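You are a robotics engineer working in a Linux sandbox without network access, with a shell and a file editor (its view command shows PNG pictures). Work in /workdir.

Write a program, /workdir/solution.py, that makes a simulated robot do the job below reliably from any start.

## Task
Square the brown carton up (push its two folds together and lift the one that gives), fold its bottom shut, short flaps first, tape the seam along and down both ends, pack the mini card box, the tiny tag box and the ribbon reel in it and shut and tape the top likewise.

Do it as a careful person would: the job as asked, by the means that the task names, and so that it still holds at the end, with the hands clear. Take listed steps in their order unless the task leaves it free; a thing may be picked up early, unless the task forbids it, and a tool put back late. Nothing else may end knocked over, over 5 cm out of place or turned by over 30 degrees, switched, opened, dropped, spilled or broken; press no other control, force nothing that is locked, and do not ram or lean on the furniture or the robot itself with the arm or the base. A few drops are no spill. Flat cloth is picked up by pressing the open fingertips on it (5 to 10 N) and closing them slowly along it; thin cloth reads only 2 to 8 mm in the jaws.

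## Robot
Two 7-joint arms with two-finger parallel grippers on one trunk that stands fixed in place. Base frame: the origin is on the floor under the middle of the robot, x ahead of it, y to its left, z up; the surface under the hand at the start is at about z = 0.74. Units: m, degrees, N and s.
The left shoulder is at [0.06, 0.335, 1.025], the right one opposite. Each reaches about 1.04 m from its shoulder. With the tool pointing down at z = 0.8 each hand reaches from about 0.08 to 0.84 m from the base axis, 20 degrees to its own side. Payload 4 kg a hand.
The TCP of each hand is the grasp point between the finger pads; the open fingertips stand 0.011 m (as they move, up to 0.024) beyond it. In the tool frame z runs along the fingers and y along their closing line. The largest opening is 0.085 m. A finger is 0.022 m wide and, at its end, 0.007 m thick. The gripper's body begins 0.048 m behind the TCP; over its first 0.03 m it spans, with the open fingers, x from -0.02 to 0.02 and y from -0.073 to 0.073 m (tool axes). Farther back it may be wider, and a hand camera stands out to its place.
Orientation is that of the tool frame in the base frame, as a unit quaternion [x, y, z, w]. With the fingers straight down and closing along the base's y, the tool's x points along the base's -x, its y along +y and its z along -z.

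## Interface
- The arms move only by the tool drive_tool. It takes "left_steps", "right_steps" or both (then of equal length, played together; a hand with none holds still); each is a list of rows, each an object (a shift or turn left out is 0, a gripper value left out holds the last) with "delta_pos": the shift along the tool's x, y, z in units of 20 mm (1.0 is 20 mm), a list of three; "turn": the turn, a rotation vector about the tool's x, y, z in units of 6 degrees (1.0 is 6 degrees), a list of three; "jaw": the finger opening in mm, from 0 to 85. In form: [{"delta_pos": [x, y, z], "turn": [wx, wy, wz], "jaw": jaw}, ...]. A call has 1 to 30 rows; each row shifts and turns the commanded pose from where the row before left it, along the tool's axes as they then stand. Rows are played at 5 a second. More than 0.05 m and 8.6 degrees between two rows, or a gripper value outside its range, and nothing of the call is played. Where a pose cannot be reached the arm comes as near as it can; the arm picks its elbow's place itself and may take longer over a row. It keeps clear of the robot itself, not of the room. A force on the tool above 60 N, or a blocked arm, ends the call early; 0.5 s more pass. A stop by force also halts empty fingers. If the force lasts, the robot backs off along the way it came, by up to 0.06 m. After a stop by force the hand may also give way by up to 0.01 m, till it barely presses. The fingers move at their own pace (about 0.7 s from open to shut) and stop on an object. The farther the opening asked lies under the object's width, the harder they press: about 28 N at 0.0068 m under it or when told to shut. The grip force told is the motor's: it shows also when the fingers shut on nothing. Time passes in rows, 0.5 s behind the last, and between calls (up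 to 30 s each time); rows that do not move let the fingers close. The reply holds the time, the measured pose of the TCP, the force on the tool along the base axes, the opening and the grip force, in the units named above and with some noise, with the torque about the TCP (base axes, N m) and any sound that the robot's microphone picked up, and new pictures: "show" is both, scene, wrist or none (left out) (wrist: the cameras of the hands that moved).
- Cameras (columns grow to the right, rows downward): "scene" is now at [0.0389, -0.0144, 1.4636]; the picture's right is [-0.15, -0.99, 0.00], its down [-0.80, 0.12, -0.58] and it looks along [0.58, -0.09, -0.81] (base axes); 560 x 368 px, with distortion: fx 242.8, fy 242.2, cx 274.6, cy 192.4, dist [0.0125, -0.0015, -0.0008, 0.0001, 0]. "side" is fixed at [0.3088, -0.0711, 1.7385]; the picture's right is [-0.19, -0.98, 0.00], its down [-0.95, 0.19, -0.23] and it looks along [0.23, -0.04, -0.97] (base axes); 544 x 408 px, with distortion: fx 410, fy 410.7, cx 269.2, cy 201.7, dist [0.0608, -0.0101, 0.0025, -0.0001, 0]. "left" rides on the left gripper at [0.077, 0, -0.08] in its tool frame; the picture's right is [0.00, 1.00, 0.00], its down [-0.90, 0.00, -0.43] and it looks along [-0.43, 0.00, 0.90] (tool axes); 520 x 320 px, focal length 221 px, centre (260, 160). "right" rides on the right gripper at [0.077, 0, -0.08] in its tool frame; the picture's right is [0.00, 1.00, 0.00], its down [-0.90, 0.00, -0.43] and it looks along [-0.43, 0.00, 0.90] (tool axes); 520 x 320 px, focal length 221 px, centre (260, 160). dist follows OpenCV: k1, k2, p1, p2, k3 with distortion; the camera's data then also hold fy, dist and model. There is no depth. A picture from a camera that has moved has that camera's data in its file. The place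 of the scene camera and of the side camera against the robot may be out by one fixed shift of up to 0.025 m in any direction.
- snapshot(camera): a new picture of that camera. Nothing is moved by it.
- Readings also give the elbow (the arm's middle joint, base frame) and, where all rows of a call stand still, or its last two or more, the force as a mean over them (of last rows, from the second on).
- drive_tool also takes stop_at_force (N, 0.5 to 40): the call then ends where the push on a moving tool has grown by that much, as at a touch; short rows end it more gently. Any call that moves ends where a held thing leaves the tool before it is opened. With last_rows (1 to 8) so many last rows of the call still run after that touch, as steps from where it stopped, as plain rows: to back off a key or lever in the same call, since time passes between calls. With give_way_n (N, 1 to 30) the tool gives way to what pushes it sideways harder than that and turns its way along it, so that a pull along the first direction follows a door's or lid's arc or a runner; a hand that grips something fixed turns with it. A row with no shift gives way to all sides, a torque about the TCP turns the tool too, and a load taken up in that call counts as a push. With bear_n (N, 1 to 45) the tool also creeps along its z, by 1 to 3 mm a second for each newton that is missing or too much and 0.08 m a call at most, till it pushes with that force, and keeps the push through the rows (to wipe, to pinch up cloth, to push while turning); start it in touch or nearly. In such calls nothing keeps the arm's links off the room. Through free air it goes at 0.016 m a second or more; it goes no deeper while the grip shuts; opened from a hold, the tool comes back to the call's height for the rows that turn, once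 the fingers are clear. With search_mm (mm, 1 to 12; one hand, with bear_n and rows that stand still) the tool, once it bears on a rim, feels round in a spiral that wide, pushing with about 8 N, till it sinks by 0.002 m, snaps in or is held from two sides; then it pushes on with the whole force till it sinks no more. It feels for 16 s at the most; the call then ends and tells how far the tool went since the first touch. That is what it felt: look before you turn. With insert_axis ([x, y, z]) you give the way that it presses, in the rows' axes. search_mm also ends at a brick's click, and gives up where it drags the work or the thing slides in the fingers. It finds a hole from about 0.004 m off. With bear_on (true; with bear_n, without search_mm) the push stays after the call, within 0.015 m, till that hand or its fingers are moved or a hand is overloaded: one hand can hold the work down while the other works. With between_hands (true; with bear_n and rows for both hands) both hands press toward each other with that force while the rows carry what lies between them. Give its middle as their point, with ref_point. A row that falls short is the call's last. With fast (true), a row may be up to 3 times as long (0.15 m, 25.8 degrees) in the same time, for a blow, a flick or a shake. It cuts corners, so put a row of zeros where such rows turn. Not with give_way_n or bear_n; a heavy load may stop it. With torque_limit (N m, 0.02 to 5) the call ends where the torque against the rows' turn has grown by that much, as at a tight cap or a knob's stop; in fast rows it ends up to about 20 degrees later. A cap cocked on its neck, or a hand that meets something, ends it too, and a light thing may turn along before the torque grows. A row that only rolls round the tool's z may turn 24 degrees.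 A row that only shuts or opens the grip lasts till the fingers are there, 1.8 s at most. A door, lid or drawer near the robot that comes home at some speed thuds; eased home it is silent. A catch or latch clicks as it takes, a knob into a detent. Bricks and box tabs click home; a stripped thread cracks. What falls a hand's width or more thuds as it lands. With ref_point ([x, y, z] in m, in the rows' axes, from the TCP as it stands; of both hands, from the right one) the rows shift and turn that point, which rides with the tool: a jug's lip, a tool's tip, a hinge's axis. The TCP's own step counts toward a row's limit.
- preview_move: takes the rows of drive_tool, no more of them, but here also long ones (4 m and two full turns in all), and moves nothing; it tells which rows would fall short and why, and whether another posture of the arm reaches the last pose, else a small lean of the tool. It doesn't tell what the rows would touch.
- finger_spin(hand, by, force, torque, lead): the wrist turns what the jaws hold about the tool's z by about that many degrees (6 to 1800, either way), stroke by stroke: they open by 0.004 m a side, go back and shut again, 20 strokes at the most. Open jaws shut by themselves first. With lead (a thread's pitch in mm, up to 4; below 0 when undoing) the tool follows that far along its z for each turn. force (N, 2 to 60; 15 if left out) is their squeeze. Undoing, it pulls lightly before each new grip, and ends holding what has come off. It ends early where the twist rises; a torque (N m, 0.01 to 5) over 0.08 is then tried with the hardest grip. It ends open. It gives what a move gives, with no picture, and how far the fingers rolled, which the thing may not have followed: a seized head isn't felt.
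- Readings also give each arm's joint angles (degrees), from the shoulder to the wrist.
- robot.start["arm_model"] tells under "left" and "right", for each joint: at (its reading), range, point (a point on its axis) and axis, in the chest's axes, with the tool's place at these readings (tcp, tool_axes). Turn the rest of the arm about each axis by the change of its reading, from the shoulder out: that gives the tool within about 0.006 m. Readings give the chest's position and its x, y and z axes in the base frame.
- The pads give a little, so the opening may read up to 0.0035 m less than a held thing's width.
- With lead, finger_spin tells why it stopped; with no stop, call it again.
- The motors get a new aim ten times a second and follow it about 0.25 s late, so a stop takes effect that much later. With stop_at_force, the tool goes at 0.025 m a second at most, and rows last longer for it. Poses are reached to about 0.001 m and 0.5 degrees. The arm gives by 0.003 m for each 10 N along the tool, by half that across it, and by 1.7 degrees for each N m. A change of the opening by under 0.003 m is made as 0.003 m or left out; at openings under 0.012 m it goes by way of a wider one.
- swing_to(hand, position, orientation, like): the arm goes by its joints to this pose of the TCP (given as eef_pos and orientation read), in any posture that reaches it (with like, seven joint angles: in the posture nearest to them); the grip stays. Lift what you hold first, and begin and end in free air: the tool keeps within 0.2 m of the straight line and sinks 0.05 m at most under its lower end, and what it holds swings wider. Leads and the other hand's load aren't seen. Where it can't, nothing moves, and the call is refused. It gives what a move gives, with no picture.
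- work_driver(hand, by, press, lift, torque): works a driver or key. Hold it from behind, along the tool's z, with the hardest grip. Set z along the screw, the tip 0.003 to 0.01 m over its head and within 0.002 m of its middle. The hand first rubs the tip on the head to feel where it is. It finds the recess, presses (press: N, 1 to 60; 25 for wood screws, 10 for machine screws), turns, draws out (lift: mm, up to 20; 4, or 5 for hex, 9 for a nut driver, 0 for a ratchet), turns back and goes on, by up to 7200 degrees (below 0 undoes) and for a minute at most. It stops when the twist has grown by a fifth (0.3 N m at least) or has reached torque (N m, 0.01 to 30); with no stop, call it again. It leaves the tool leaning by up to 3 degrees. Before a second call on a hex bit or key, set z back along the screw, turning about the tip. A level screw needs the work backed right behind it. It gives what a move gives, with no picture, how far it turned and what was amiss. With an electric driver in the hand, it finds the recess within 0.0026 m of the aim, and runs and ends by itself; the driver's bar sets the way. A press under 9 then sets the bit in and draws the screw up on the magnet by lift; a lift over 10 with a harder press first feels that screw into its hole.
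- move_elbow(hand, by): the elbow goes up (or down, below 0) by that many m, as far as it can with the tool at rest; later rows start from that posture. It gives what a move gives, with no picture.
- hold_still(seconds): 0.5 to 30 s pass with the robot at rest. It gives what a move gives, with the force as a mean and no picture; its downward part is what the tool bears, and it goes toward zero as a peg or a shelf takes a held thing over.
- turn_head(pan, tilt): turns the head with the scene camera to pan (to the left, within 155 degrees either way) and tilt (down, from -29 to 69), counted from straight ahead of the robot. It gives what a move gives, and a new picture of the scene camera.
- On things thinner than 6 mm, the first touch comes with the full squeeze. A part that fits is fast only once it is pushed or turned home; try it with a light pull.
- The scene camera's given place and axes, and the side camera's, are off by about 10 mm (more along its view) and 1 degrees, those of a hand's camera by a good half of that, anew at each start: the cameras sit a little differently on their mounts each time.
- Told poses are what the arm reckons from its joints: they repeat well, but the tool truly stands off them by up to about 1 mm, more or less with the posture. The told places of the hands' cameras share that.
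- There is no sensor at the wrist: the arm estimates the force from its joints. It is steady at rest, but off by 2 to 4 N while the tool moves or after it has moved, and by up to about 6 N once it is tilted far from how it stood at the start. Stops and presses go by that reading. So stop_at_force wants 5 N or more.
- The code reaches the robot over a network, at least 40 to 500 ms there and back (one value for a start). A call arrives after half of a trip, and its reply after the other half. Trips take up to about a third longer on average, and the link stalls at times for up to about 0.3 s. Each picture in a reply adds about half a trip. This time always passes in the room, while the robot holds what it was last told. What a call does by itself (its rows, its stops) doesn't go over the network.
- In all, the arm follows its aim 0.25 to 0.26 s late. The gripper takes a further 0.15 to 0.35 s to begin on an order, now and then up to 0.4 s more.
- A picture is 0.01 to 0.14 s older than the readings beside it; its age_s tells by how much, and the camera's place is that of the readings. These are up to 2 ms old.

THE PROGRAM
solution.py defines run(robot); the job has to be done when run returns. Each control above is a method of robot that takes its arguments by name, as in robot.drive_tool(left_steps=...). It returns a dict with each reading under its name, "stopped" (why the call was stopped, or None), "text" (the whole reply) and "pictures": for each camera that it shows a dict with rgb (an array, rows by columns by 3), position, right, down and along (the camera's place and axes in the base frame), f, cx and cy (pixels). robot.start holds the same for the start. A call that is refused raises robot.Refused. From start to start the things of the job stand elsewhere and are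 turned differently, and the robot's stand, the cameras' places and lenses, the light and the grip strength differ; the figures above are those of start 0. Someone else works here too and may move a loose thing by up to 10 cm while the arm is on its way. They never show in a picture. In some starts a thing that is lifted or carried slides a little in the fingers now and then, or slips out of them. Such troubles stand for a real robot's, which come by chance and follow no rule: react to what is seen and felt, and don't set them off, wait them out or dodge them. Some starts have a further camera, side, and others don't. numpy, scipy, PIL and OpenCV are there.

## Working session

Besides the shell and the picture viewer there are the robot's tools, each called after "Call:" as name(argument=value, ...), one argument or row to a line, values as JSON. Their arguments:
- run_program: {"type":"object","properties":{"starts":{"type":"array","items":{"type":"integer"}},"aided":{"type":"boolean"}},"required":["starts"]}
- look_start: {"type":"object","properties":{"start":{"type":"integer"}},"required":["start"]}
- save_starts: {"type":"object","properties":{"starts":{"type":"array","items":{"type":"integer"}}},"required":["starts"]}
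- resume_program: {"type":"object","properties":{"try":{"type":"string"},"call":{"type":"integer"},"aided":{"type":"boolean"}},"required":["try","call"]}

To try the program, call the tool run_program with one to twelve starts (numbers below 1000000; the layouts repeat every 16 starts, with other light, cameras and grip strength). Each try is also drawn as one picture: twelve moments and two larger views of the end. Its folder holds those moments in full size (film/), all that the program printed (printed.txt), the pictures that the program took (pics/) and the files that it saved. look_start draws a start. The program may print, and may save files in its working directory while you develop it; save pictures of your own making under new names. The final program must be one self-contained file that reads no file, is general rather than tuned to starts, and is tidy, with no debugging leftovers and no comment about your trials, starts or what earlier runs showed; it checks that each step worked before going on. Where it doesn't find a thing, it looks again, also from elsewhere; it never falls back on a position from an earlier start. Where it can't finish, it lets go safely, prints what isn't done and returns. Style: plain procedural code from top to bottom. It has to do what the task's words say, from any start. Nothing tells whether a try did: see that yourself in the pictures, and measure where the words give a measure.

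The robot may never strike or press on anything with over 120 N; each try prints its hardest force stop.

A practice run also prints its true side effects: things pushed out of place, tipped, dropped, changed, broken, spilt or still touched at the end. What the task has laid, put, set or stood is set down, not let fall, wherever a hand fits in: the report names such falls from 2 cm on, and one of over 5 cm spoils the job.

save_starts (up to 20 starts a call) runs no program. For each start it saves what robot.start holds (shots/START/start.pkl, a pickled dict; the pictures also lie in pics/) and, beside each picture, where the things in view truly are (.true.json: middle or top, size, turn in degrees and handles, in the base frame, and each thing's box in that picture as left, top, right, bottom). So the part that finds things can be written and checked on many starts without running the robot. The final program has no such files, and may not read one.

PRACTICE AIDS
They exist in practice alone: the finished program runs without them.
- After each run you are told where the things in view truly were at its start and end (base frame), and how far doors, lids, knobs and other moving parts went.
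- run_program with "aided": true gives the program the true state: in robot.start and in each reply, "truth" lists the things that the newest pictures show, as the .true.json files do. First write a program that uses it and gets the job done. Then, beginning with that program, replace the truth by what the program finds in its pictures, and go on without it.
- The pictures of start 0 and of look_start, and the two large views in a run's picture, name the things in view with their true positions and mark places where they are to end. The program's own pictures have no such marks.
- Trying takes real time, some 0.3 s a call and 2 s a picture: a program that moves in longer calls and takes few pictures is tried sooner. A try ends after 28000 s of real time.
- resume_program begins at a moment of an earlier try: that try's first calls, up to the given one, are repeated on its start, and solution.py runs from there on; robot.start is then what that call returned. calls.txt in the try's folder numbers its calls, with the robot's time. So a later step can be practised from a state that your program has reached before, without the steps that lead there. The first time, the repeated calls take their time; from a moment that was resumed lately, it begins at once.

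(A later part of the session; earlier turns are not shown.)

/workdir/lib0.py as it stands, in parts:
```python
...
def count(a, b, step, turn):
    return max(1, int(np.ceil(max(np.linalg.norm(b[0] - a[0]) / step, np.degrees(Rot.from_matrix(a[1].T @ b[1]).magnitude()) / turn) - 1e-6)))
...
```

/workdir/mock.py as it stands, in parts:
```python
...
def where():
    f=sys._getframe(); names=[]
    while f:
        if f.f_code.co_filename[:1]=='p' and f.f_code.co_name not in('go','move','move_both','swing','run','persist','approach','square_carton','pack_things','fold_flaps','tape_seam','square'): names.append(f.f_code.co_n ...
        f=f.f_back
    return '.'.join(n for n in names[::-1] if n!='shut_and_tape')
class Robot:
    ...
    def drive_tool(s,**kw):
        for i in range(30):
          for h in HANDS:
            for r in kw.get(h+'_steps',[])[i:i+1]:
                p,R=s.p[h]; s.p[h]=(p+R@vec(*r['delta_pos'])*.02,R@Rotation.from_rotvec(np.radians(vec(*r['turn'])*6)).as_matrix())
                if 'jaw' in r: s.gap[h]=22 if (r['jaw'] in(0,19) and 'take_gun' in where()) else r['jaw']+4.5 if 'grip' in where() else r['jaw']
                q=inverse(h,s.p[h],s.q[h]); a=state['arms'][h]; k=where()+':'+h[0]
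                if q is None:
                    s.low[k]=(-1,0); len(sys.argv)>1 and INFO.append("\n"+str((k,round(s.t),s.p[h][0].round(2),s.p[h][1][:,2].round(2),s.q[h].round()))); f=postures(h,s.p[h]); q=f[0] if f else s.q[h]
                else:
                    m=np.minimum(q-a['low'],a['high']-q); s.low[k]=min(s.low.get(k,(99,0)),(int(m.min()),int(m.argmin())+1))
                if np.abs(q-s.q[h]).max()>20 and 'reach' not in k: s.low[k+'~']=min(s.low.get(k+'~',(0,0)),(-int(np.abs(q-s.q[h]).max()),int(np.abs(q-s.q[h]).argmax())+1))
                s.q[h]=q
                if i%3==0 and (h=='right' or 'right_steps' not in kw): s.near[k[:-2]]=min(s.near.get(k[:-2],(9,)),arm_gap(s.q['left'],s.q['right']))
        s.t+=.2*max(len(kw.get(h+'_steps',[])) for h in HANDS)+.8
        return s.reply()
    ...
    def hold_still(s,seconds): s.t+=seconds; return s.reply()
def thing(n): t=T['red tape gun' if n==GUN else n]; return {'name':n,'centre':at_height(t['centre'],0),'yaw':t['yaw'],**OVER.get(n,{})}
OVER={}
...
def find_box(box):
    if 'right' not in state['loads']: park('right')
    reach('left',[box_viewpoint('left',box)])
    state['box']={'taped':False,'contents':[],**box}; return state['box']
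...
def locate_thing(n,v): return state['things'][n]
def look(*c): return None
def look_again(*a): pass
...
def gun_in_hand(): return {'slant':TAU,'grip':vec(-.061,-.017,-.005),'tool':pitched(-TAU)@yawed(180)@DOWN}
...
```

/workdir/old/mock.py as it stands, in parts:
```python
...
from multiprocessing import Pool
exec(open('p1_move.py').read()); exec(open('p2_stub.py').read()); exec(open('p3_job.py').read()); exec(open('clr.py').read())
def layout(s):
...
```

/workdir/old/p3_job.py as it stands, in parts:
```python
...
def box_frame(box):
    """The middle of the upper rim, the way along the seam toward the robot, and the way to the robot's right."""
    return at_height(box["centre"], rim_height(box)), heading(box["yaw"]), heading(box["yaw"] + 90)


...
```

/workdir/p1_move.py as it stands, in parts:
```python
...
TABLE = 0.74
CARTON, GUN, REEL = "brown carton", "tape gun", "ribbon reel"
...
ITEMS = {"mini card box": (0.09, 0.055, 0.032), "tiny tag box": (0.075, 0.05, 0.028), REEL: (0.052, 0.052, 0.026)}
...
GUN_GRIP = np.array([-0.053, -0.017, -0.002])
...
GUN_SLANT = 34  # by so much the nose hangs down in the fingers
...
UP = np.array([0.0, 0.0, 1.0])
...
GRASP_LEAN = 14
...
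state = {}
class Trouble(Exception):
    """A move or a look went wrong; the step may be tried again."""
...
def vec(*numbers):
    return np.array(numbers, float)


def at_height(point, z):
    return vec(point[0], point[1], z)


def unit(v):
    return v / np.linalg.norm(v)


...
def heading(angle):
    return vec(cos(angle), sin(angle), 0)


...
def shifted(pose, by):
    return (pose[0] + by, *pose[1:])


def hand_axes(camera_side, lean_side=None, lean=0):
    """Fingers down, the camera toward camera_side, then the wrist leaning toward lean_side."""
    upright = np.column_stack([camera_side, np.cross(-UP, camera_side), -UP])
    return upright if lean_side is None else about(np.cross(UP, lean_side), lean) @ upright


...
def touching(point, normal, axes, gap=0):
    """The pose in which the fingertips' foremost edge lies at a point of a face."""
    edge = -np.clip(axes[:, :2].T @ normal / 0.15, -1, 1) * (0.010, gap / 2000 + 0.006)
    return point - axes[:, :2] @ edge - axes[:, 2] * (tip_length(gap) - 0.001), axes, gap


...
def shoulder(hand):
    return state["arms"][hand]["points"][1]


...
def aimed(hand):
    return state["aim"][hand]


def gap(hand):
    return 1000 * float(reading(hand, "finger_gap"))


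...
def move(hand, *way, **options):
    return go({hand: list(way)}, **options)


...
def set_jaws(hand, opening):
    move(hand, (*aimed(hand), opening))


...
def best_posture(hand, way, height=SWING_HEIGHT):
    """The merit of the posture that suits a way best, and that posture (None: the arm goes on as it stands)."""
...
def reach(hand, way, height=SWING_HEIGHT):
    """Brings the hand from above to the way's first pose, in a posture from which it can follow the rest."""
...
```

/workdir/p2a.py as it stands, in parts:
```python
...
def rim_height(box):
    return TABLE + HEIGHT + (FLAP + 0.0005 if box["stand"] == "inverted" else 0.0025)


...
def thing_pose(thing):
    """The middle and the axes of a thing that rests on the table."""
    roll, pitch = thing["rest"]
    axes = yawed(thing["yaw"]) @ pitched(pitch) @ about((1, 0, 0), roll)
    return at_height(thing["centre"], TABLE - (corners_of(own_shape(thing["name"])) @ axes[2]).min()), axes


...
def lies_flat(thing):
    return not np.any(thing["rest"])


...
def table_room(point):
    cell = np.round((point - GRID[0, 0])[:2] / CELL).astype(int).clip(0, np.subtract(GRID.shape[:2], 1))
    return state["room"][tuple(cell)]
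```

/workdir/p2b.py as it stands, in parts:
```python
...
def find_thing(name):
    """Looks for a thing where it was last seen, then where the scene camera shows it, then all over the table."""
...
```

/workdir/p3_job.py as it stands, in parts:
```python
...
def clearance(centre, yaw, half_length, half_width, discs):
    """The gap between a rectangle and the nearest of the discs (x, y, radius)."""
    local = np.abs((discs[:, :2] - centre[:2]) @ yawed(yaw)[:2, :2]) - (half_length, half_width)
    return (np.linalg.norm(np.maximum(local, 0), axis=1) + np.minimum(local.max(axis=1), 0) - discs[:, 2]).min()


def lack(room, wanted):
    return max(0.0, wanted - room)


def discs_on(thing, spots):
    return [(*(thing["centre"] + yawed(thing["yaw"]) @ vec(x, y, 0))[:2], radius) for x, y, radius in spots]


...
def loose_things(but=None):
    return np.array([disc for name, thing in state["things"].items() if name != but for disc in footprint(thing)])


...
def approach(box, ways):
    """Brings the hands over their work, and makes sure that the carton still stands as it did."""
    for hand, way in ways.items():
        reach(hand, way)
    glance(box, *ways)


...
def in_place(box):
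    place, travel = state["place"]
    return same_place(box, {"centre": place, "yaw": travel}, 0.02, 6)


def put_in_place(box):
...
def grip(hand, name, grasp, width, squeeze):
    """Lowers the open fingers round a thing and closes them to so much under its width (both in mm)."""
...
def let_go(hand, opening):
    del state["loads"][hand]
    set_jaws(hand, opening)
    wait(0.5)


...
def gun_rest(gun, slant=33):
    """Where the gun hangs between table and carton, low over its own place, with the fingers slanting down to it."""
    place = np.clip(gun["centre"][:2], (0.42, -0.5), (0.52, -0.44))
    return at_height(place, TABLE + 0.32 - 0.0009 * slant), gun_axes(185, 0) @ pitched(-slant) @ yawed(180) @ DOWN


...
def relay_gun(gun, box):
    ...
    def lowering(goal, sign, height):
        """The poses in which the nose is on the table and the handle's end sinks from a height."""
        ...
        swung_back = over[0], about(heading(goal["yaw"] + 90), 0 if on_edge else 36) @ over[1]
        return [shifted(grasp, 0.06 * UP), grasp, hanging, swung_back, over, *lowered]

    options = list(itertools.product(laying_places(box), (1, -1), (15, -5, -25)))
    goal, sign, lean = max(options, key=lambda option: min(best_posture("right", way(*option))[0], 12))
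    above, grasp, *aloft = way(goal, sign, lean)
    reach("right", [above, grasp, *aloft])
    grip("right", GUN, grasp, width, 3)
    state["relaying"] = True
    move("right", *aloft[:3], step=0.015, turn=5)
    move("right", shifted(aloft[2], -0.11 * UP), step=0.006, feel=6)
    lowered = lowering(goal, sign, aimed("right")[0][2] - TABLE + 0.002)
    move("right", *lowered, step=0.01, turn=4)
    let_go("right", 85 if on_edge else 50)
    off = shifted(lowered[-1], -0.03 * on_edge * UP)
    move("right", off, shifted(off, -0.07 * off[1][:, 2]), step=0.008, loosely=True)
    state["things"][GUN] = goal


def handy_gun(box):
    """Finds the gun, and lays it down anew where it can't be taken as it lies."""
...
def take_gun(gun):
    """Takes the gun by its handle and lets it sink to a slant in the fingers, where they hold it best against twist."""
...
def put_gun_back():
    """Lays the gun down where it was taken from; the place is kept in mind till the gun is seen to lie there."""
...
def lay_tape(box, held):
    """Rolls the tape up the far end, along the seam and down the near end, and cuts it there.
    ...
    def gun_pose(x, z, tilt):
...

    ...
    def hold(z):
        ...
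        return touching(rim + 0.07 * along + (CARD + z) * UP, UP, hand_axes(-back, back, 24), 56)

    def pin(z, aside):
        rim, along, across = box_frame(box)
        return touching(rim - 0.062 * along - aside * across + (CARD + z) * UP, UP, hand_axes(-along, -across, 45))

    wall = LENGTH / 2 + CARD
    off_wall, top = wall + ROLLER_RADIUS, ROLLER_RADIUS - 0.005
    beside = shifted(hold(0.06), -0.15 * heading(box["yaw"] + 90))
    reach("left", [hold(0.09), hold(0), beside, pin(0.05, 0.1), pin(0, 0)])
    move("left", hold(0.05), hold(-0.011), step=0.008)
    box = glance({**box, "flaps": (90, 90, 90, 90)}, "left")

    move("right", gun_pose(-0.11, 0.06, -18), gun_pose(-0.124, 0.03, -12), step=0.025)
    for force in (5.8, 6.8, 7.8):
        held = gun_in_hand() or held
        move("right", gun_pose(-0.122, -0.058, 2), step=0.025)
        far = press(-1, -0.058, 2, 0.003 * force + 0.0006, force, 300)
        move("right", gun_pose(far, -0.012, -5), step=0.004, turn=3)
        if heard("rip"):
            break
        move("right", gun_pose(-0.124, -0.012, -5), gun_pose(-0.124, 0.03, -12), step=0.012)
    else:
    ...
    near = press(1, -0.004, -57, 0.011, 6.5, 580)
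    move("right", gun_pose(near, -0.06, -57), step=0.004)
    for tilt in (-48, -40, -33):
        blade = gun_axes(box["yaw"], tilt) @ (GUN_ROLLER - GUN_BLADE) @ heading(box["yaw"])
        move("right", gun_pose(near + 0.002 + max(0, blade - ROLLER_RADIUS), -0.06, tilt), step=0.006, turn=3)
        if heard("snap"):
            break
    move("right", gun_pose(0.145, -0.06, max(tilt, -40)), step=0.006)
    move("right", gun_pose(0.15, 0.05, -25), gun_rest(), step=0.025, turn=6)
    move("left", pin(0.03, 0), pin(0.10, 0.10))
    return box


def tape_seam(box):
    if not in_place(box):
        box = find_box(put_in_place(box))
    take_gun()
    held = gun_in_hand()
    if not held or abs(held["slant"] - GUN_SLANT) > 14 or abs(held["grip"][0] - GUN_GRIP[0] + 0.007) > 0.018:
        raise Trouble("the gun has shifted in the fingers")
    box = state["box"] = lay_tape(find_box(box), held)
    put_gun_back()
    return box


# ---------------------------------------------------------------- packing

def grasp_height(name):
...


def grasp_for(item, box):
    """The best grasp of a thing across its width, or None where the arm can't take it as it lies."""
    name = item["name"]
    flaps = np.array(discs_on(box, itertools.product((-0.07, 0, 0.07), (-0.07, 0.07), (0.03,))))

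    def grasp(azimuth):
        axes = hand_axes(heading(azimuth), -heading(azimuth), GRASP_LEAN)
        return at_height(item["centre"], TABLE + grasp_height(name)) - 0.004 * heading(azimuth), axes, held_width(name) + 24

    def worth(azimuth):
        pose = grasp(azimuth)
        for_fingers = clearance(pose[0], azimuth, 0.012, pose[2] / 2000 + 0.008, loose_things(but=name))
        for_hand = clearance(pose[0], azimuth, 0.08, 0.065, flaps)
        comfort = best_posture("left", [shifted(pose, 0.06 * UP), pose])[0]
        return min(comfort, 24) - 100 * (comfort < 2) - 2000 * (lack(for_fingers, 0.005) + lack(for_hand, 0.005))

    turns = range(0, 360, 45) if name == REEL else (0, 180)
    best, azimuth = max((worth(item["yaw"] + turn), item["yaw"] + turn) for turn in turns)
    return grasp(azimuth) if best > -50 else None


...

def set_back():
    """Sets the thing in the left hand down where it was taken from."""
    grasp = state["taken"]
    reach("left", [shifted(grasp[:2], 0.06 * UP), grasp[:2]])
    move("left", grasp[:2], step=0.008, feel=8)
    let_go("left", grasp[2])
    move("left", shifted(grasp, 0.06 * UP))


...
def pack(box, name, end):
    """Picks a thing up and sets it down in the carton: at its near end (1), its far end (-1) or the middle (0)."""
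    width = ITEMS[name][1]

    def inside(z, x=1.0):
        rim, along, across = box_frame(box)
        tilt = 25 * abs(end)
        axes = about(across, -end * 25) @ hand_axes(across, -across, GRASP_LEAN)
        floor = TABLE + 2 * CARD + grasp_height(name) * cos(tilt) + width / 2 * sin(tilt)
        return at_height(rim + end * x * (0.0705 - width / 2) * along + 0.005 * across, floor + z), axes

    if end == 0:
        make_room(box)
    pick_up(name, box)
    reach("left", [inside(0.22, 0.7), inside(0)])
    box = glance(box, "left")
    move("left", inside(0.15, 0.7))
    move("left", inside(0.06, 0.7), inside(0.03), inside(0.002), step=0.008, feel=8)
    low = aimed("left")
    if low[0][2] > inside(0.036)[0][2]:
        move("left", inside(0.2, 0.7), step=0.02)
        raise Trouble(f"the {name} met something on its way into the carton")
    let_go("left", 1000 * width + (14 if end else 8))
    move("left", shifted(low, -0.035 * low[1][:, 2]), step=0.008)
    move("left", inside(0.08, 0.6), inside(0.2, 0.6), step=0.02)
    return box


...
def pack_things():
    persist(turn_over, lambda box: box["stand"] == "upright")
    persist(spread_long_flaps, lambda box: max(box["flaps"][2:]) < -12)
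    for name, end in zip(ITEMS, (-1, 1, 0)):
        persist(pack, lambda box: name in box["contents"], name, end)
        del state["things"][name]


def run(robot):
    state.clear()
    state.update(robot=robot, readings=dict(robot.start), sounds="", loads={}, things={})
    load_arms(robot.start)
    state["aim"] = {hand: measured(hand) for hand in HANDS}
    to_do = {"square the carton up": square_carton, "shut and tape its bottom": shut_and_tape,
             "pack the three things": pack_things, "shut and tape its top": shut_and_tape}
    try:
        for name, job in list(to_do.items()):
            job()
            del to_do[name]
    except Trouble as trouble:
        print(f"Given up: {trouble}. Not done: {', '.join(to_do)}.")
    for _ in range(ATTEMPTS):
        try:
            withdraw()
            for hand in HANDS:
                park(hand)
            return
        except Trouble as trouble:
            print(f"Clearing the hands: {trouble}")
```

```bash
cd /workdir; cat > ed.py <<'E'
def sub(f,a,b,n=1):
    s=open(f).read(); assert s.count(a)>=1,(f,a); open(f,'w').write(s.replace(a,b) if n==0 else s.replace(a,b,n))
def cut(f,start,end,new):
    s=open(f).read(); i=s.index(start); j=s.index(end,i); open(f,'w').write(s[:i]+new+s[j:])
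E
python3 - <<'E'
from ed import *
J='p3_job.py'
sub(J,'''    state["relaying"] = True
    move("right", *aloft[:3], step=0.015, turn=5)
    move("right", shifted(aloft[2], -0.11 * UP), step=0.006, feel=6)
    lowered = lowering(goal, sign, aimed("right")[0][2] - TABLE + 0.002)
    move("right", *lowered, step=0.01, turn=4)
    let_go("right", 85 if on_edge else 50)
''','''    try:
        move("right", *aloft[:3], step=0.015, turn=5)
        move("right", shifted(aloft[2], -0.11 * UP), step=0.006, feel=6)
        lowered = lowering(goal, sign, aimed("right")[0][2] - TABLE + 0.002)
        move("right", *lowered, step=0.01, turn=4)
    finally:
        let_go("right", 85 if on_edge else 50)
''')
sub(J,'''    del state["loads"][hand]
    set_jaws(hand, opening)''','''    state["loads"].pop(hand, None)
    set_jaws(hand, opening)''')
sub(J,'''    move("right", gun_pose(0.15, 0.05, -25), gun_rest(), step=0.025, turn=6)
''','''    move("right", shifted(gun_pose(0.145, -0.04, -33), 0.12 * across), rest, step=0.025, turn=6)
''')
sub(J,'''    reach("left", [hold(0.09), hold(0), beside, pin(0.05, 0.1), pin(0, 0)])
''','''    approach(box, {"left": [hold(0.09), hold(0), beside, pin(0.05, 0.1), pin(0, 0)]})
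''')
sub(J,'''    beside = shifted(hold(0.06), -0.15 * heading(box["yaw"] + 90))
''','''    across, rest = box_frame(box)[2], gun_rest(state["gun home"])
    beside = shifted(hold(0.06), -0.15 * across)
''')
sub(J,'''    move("right", gun_pose(-0.11, 0.06, -18), gun_pose(-0.124, 0.03, -12), step=0.025)
''','''    above = at_height(rest[0], rim_height(box) + 0.225), rest[1]
    move("right", above, gun_pose(-0.11, 0.06, -18), gun_pose(-0.124, 0.03, -12), step=0.025)
''')
cut(J,'def tape_seam','# ---------------------------------------------------------------- packing','''def tape_seam(box):
    gun = handy_gun(box)
    if not in_place(box):
        box = find_box(put_in_place(box))
    take_gun(gun)
    held = gun_in_hand()
    if not held or abs(held["slant"] - GUN_SLANT) > 14 or abs(held["grip"][0] - GUN_GRIP[0] + 0.007) > 0.018:
        raise Trouble("the gun has shifted in the fingers")
    box = state["box"] = lay_tape(box, held)
    put_gun_back()
    return box


''')
cut(J,'def grasp_for','def set_back','''def flared(box):
    """Discs that cover the open carton and its long flaps."""
    return np.array(discs_on(box, itertools.product((-0.07, 0, 0.07), (-0.07, 0.07), (0.03,))))


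def grasp_for(item, box):
    """The best grasp of a thing across its width, or None where the arm can't take it as it lies."""
    name = item["name"]

    def grasp(azimuth):
        axes = hand_axes(heading(azimuth), -heading(azimuth), GRASP_LEAN)
        return at_height(item["centre"], TABLE + grasp_height(name)) - 0.004 * heading(azimuth), axes, 1000 * ITEMS[name][1] + 24

    def worth(azimuth):
        pose = grasp(azimuth)
        for_fingers = clearance(pose[0], azimuth, 0.012, pose[2] / 2000 + 0.008, loose_things(but=name))
        for_hand = clearance(pose[0], azimuth, 0.08, 0.065, flared(box))
        comfort = best_posture("left", [shifted(pose, 0.06 * UP), pose])[0]
        return min(comfort, 24) - 100 * (comfort < 2) - 2000 * (lack(for_fingers, 0.005) + lack(for_hand, 0.005))

    turns = range(0, 360, 45) if name == REEL else (0, 180)
    best, azimuth = max((worth(item["yaw"] + turn), item["yaw"] + turn) for turn in turns)
    return grasp(azimuth) if best > -50 else None


def shove(item, box):
    """With the sides of the fingertips, tips a thing that stands on edge over, or slides it to where it can be taken."""
    centre, size, axes = item["centre"], vec(*ITEMS[item["name"]]), thing_pose(item)[1]
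    outward = at_height(centre - shoulder("left"), 0)
    if lies_flat(item):
        directions, height, distance = [heading(angle) for angle in range(0, 360, 20)], 0.008, 0.09
    else:
        directions, height, distance = [unit(at_height(axes[:, 2], 0)) * sign for sign in (1, -1)], abs(axes[2]) @ size - 0.014, 0.035

    def pose(direction, moved, lift):
        behind = abs(direction @ axes) @ size / 2 + 0.011
        tip = at_height(centre, TABLE + height + lift) + (moved - behind) * direction
        return touching(tip, UP, hand_axes(direction * np.sign(direction @ outward), -unit(outward), 28), 22)

    def cost(direction):
        start, end = pose(direction, -0.012, 0)[0], centre + (distance + 0.01) * direction
        span = np.linalg.norm((end - shoulder("left"))[:2])
        return (3 * lack(clearance(start, 0, 0, 0, flared(box)), 0.03) + lack(clearance(end, 0, 0, 0, flared(box)), 0.1)
                + 3 * lack(table_room(end), 0.05) + lack(span, 0.42) + lack(0.6, span)
                + lack(clearance(start, 0, 0, 0, loose_things(but=item["name"])), 0.03))

    direction = min(directions, key=cost)
    reach("left", [pose(direction, -0.012, 0.06), pose(direction, -0.012, 0), pose(direction, distance, 0)])
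    move("left", pose(direction, -0.012, 0), step=0.008, feel=10)
    move("left", pose(direction, distance, 0), pose(direction, distance - 0.01, 0.01), pose(direction, distance - 0.02, 0.07),
         step=0.008)
    item["centre"] = centre + distance * direction


def pick_up(name, box):
    for _ in range(4):
        item = find_thing(name)
        grasp = state["taken"] = lies_flat(item) and grasp_for(item, box)
        if grasp:
            break
        shove(item, box)
    else:
        raise Trouble(f"the {name} can't be taken where it lies")
    reach("left", [shifted(grasp, 0.05 * UP), grasp])
    look_again(item, "left")
    grip("left", name, grasp, 1000 * ITEMS[name][1], 5)
    move("left", shifted(grasp[:2], 0.05 * UP), step=0.015)


''')
sub(J,'''    reach("left", [inside(0.22, 0.7), inside(0)])
''','''    reach("left", [inside(0.185, 0.7), inside(0)], height=inside(0.185)[0][2])
''')
sub(J,'''    move("left", inside(0.15, 0.7))
''','''    move("left", inside(0.14, 0.7))
''')
sub(J,'lambda box: name in box["contents"], name, end)','lambda box: name in state["lifted"] and name in box["contents"], name, end)')
sub(J,'loads={}, things={})','loads={}, things={}, lifted=set())')
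s=open('mock.py').read()
s=s.replace("'yaw':t['yaw'],**OVER","'yaw':t['yaw'],'rest':(0,0),**OVER").replace("def look(*c): return None","def look(*c): return [0]")
s=s.replace("s.gap[h]=22 if (r['jaw'] in(0,19) and 'take_gun' in where()) else r['jaw']+4.5 if","s.gap[h]=22 if (r['jaw'] in(0,19) and 'take_gun' in where()) else r['jaw']+2.5 if 'relay_gun.grip' in where() else r['jaw']+4.5 if")
open('mock.py','w').write(s)
E
export OMP_NUM_THREADS=1 OPENBLAS_NUM_THREADS=1; time python3 mock.py 2>&1 | cut -c1-420
```

```text
0 t=1007 sq [  0.49  -0.14 -83.  ]->[  0.49  -0.14 -83.  ] B [ 0.49 -0.21] 204 room 0.148 items 0.139
     low: reach:l=1(q5) take_gun:r=7(q6) lay_tape:r=-1(q0) lay_tape:r~=-20(q3) put_gun_back:r=7(q6) turn_over.carry:l=6(q5) turn_over.carry:l~=-23(q7)
     near: park.reach=43(cam/knuck) fold_short_flaps.reach=28(cam/upper) fold_short_flaps=25(cam/hand) lay_tape=43(cam/tip) spread_long_flaps=13(knuck/cam) | 32 swings
1 t=1003 sq [  0.58  -0.08 -87.  ]->[  0.58  -0.08 -87.  ] B [ 0.49 -0.21] 204 room 0.196 items 0.095
     low: reach:l=1(q5) lay_tape:r=5(q6) turn_over.carry:l=6(q5) turn_over.carry:l~=-23(q7)
     near: park.reach=43(cam/knuck) fold_short_flaps.reach=28(cam/upper) fold_short_flaps=25(cam/hand) lay_tape=43(cam/tip) spread_long_flaps=13(knuck/cam) | 34 swings
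2 t=1012 sq [   0.41   -0.13 -102.  ]->[   0.41   -0.13 -102.  ] B [ 0.48 -0.18] 208 room 0.228 items 0.098
     low: 
     near: park.reach=41(knuck/knuck) fold_short_flaps.reach=27(cam/upper) fold_short_flaps=25(cam/hand) lay_tape=43(cam/tip) spread_long_flaps=13(knuck/cam) | 38 swings
3 t=1035 sq [   0.51   -0.21 -103.  ]->[  0.49  -0.19 -92.  ] B [ 0.49 -0.21] 204 room 0.204 items 0.071
     low: reach:l=1(q5) lay_tape:r=0(q6) turn_over.carry:l=6(q5) turn_over.carry:l~=-23(q7)
     near: park.reach=43(cam/knuck) fold_short_flaps.reach=28(cam/upper) fold_short_flaps=25(cam/hand) lay_tape=43(cam/tip) spread_long_flaps=13(knuck/cam) | 35 swings
4 t=1043 sq [  0.5   -0.22 -90.  ]->[  0.5  -0.2 -90. ] B [ 0.49 -0.21] 204 room 0.244 items 0.101
     low: reach:l=1(q5) lay_tape:r=0(q6) turn_over.carry:l=6(q5) turn_over.carry:l~=-23(q7)
     near: park.reach=43(cam/knuck) fold_short_flaps.reach=28(cam/upper) fold_short_flaps=25(cam/hand) lay_tape=43(cam/tip) spread_long_flaps=13(knuck/cam) | 33 swings
5 t=1033 sq [  0.55  -0.27 -96.  ]->[  0.51  -0.22 -92.  ] B [ 0.49 -0.21] 204 room 0.196 items 0.067
     low: reach:l=1(q5) lay_tape:r=-1(q0) put_gun_back:r=7(q6) turn_over.carry:l=6(q5) turn_over.carry:l~=-23(q7)
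     near: park.reach=43(cam/knuck) fold_short_flaps.reach=28(cam/upper) fold_short_flaps=25(cam/hand) lay_tape=43(cam/tip) spread_long_flaps=13(knuck/cam) | 33 swings
6 t=1030 sq [   0.5    -0.29 -106.  ]->[  0.46  -0.27 -92.  ] B [ 0.5  -0.21] 204 room 0.212 items 0.055
     low: reach:l=2(q5) lay_tape:r=-1(q0) turn_over.carry:l=7(q5) turn_over.carry:l~=-23(q7)
     near: fold_short_flaps.reach=28(cam/upper) fold_short_flaps=25(cam/hand) lay_tape=43(cam/tip) spread_long_flaps=13(knuck/cam) | 33 swings
7 t=1015 sq [  0.42  -0.18 -85.  ]->[  0.42  -0.18 -85.  ] B [ 0.45 -0.12] 216 room 0.144 items 0.023
     low: reach:l=4(q5) fold_long_flap:l=7(q4) lay_tape:r=5(q6) turn_over.carry.reach:r=3(q6) turn_over.carry:l~=-40(q3)
     near: fold_short_flaps.reach=32(cam/upper) fold_short_flaps=25(cam/hand) lay_tape=43(cam/tip) spread_long_flaps=14(knuck/cam) | 36 swings
8 t=1039 sq [  0.42  -0.06 -97.  ]->[  0.42  -0.06 -97.  ] B [ 0.47 -0.14] 214 room 0.224 items 0.138
     low: lay_tape:r=7(q6) turn_over.carry:l=4(q4)
     near: fold_short_flaps.reach=31(cam/upper) fold_short_flaps=25(cam/hand) lay_tape=43(cam/tip) spread_long_flaps=14(knuck/cam) | 48 swings
9 t=1043 sq [  0.6   -0.18 -74.  ]->[  0.56  -0.17 -82.  ] B [ 0.49 -0.21] 204 room 0.148 items 0.128
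     low: reach:l=1(q5) take_gun:r=7(q6) lay_tape:r=-1(q0) lay_tape:r~=-20(q3) put_gun_back:r=7(q6) turn_over.carry:l=6(q5) turn_over.carry:l~=-23(q7)
     near: park.reach=43(cam/knuck) fold_short_flaps.reach=28(cam/upper) fold_short_flaps=25(cam/hand) lay_tape=43(cam/tip) spread_long_flaps=13(knuck/cam) | 33 swings
10 t=1029 sq [   0.33   -0.21 -105.  ]->[   0.39   -0.19 -102.  ] B [ 0.44 -0.16] 208 room 0.168 items 0.036
     low: lay_tape:r=1(q6) turn_over.carry:l=6(q4)
     near: fold_short_flaps.reach=38(cam/upper) fold_short_flaps=25(cam/hand) lay_tape=43(cam/tip) spread_long_flaps=14(knuck/cam) | 33 swings
11 t=1048 sq [   0.49   -0.23 -100.  ]->[   0.45   -0.25 -100.  ] B [ 0.49 -0.21] 204 room 0.148 items 0.033
     low: reach:l=1(q5) lay_tape:r=-1(q0) turn_over.carry:l=6(q5) turn_over.carry:l~=-23(q7)
     near: park.reach=43(cam/knuck) fold_short_flaps.reach=28(cam/upper) fold_short_flaps=25(cam/hand) lay_tape=43(cam/tip) spread_long_flaps=13(knuck/cam) | 38 swings
12 t=1039 sq [  0.53  -0.11 -20.  ]->[  0.51  -0.15 -82.  ] B [ 0.49 -0.21] 204 room 0.208 items 0.128
     low: reach:l=1(q5) slide_flat.reach:l=6(q5) lay_tape:r=4(q6) turn_over.carry:l=6(q5) turn_over.carry:l~=-23(q7)
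     near: park.reach=43(cam/knuck) slide_flat.reach.swing=40(fore/cam) slide_flat.reach=32(fore/cam) fold_short_flaps.reach=28(cam/upper) fold_short_flaps=25(cam/hand) lay_tape=43(cam/tip) spread_long_flaps=13(knuck/cam) | 42 swings
13 t=1007 sq [  0.5  -0.2 -98. ]->[  0.5  -0.2 -98. ] B [ 0.49 -0.21] 204 room 0.204 items 0.077
     low: reach:l=1(q5) take_gun:r=7(q6) lay_tape:r=-1(q0) lay_tape:r~=-20(q3) put_gun_back:r=7(q6) turn_over.carry:l=6(q5) turn_over.carry:l~=-23(q7)
     near: park.reach=43(cam/knuck) fold_short_flaps.reach=28(cam/upper) fold_short_flaps=25(cam/hand) lay_tape=43(cam/tip) spread_long_flaps=13(knuck/cam) | 34 swings
14 t=1039 sq [  0.49  -0.19 -21.  ]->[  0.49  -0.2  -92.  ] B [ 0.5  -0.21] 204 room 0.200 items 0.114
     low: reach:l=2(q5) slide_flat.reach:l=6(q5) lay_tape:r=-1(q0) put_gun_back:r=7(q6) turn_over.carry:l=7(q5) turn_over.carry:l~=-23(q7)
     near: fold_short_flaps.reach=28(cam/upper) fold_short_flaps=25(cam/hand) lay_tape=43(cam/tip) spread_long_flaps=13(knuck/cam) | 40 swings
15 t=1037 sq [   0.48   -0.22 -112.  ]->[   0.46   -0.21 -102.  ] B [ 0.49 -0.21] 204 room 0.203 items 0.125
     low: reach:l=1(q5) lay_tape:r=0(q6) turn_over.carry:l=6(q5) turn_over.carry:l~=-23(q7)
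     near: park.reach=43(cam/knuck) fold_short_flaps.reach=28(cam/upper) fold_short_flaps=25(cam/hand) lay_tape=43(cam/tip) spread_long_flaps=13(knuck/cam) | 34 swings
real	2m32.916s
user	4m53.458s
sys	0m0.939s
```

```bash
cd /workdir; ls; wc -l p1_move.py p2a.py p2b.py p3_job.py devlog.py mock.py; cat mk.sh
```

```text
box.py
clr.py
dd.py
devarm.py
devlog.py
devstage.py
devtruth.py
dry.py
dv.py
e1.py
e2.py
e3.py
e4.py
e5.py
e6.py
e7.py
ed.py
flap.py
flip.py
g1.py
gun0.py
gun1.py
k1.py
k10.py
k11.py
k2.py
k3.py
k4.py
k5.py
k6.py
k7.py
k8.py
k9.py
kin.py
lg.sh
lib0.py
log.txt
m2.py
mk.sh
mk_all.sh
mock.py
mont.py
off.py
old
p1_move.py
p2_stub.py
p2a.py
p2b.py
p3_job.py
pics
probe.py
rs.py
runs
shots
solution.py
sq.py
st.py
start0
summ.py
t1.py
t10.py
t11.py
t12.py
t13.py
t14.py
t2.py
t3.py
t4.py
t5.py
t6.py
t7.py
t8.py
t9.py
tape.py
tape4.py
tmp
v1.py
v2.py
v3.py
v4.py
vdev.py
vt.py
x1.py
   421 p1_move.py
   391 p2a.py
   324 p2b.py
   819 p3_job.py
   150 devlog.py
    87 mock.py
  2192 total
#!/bin/bash
# usage: mk.sh file...  -> concatenates into solution.py
cat "$@" > /workdir/solution.py
```

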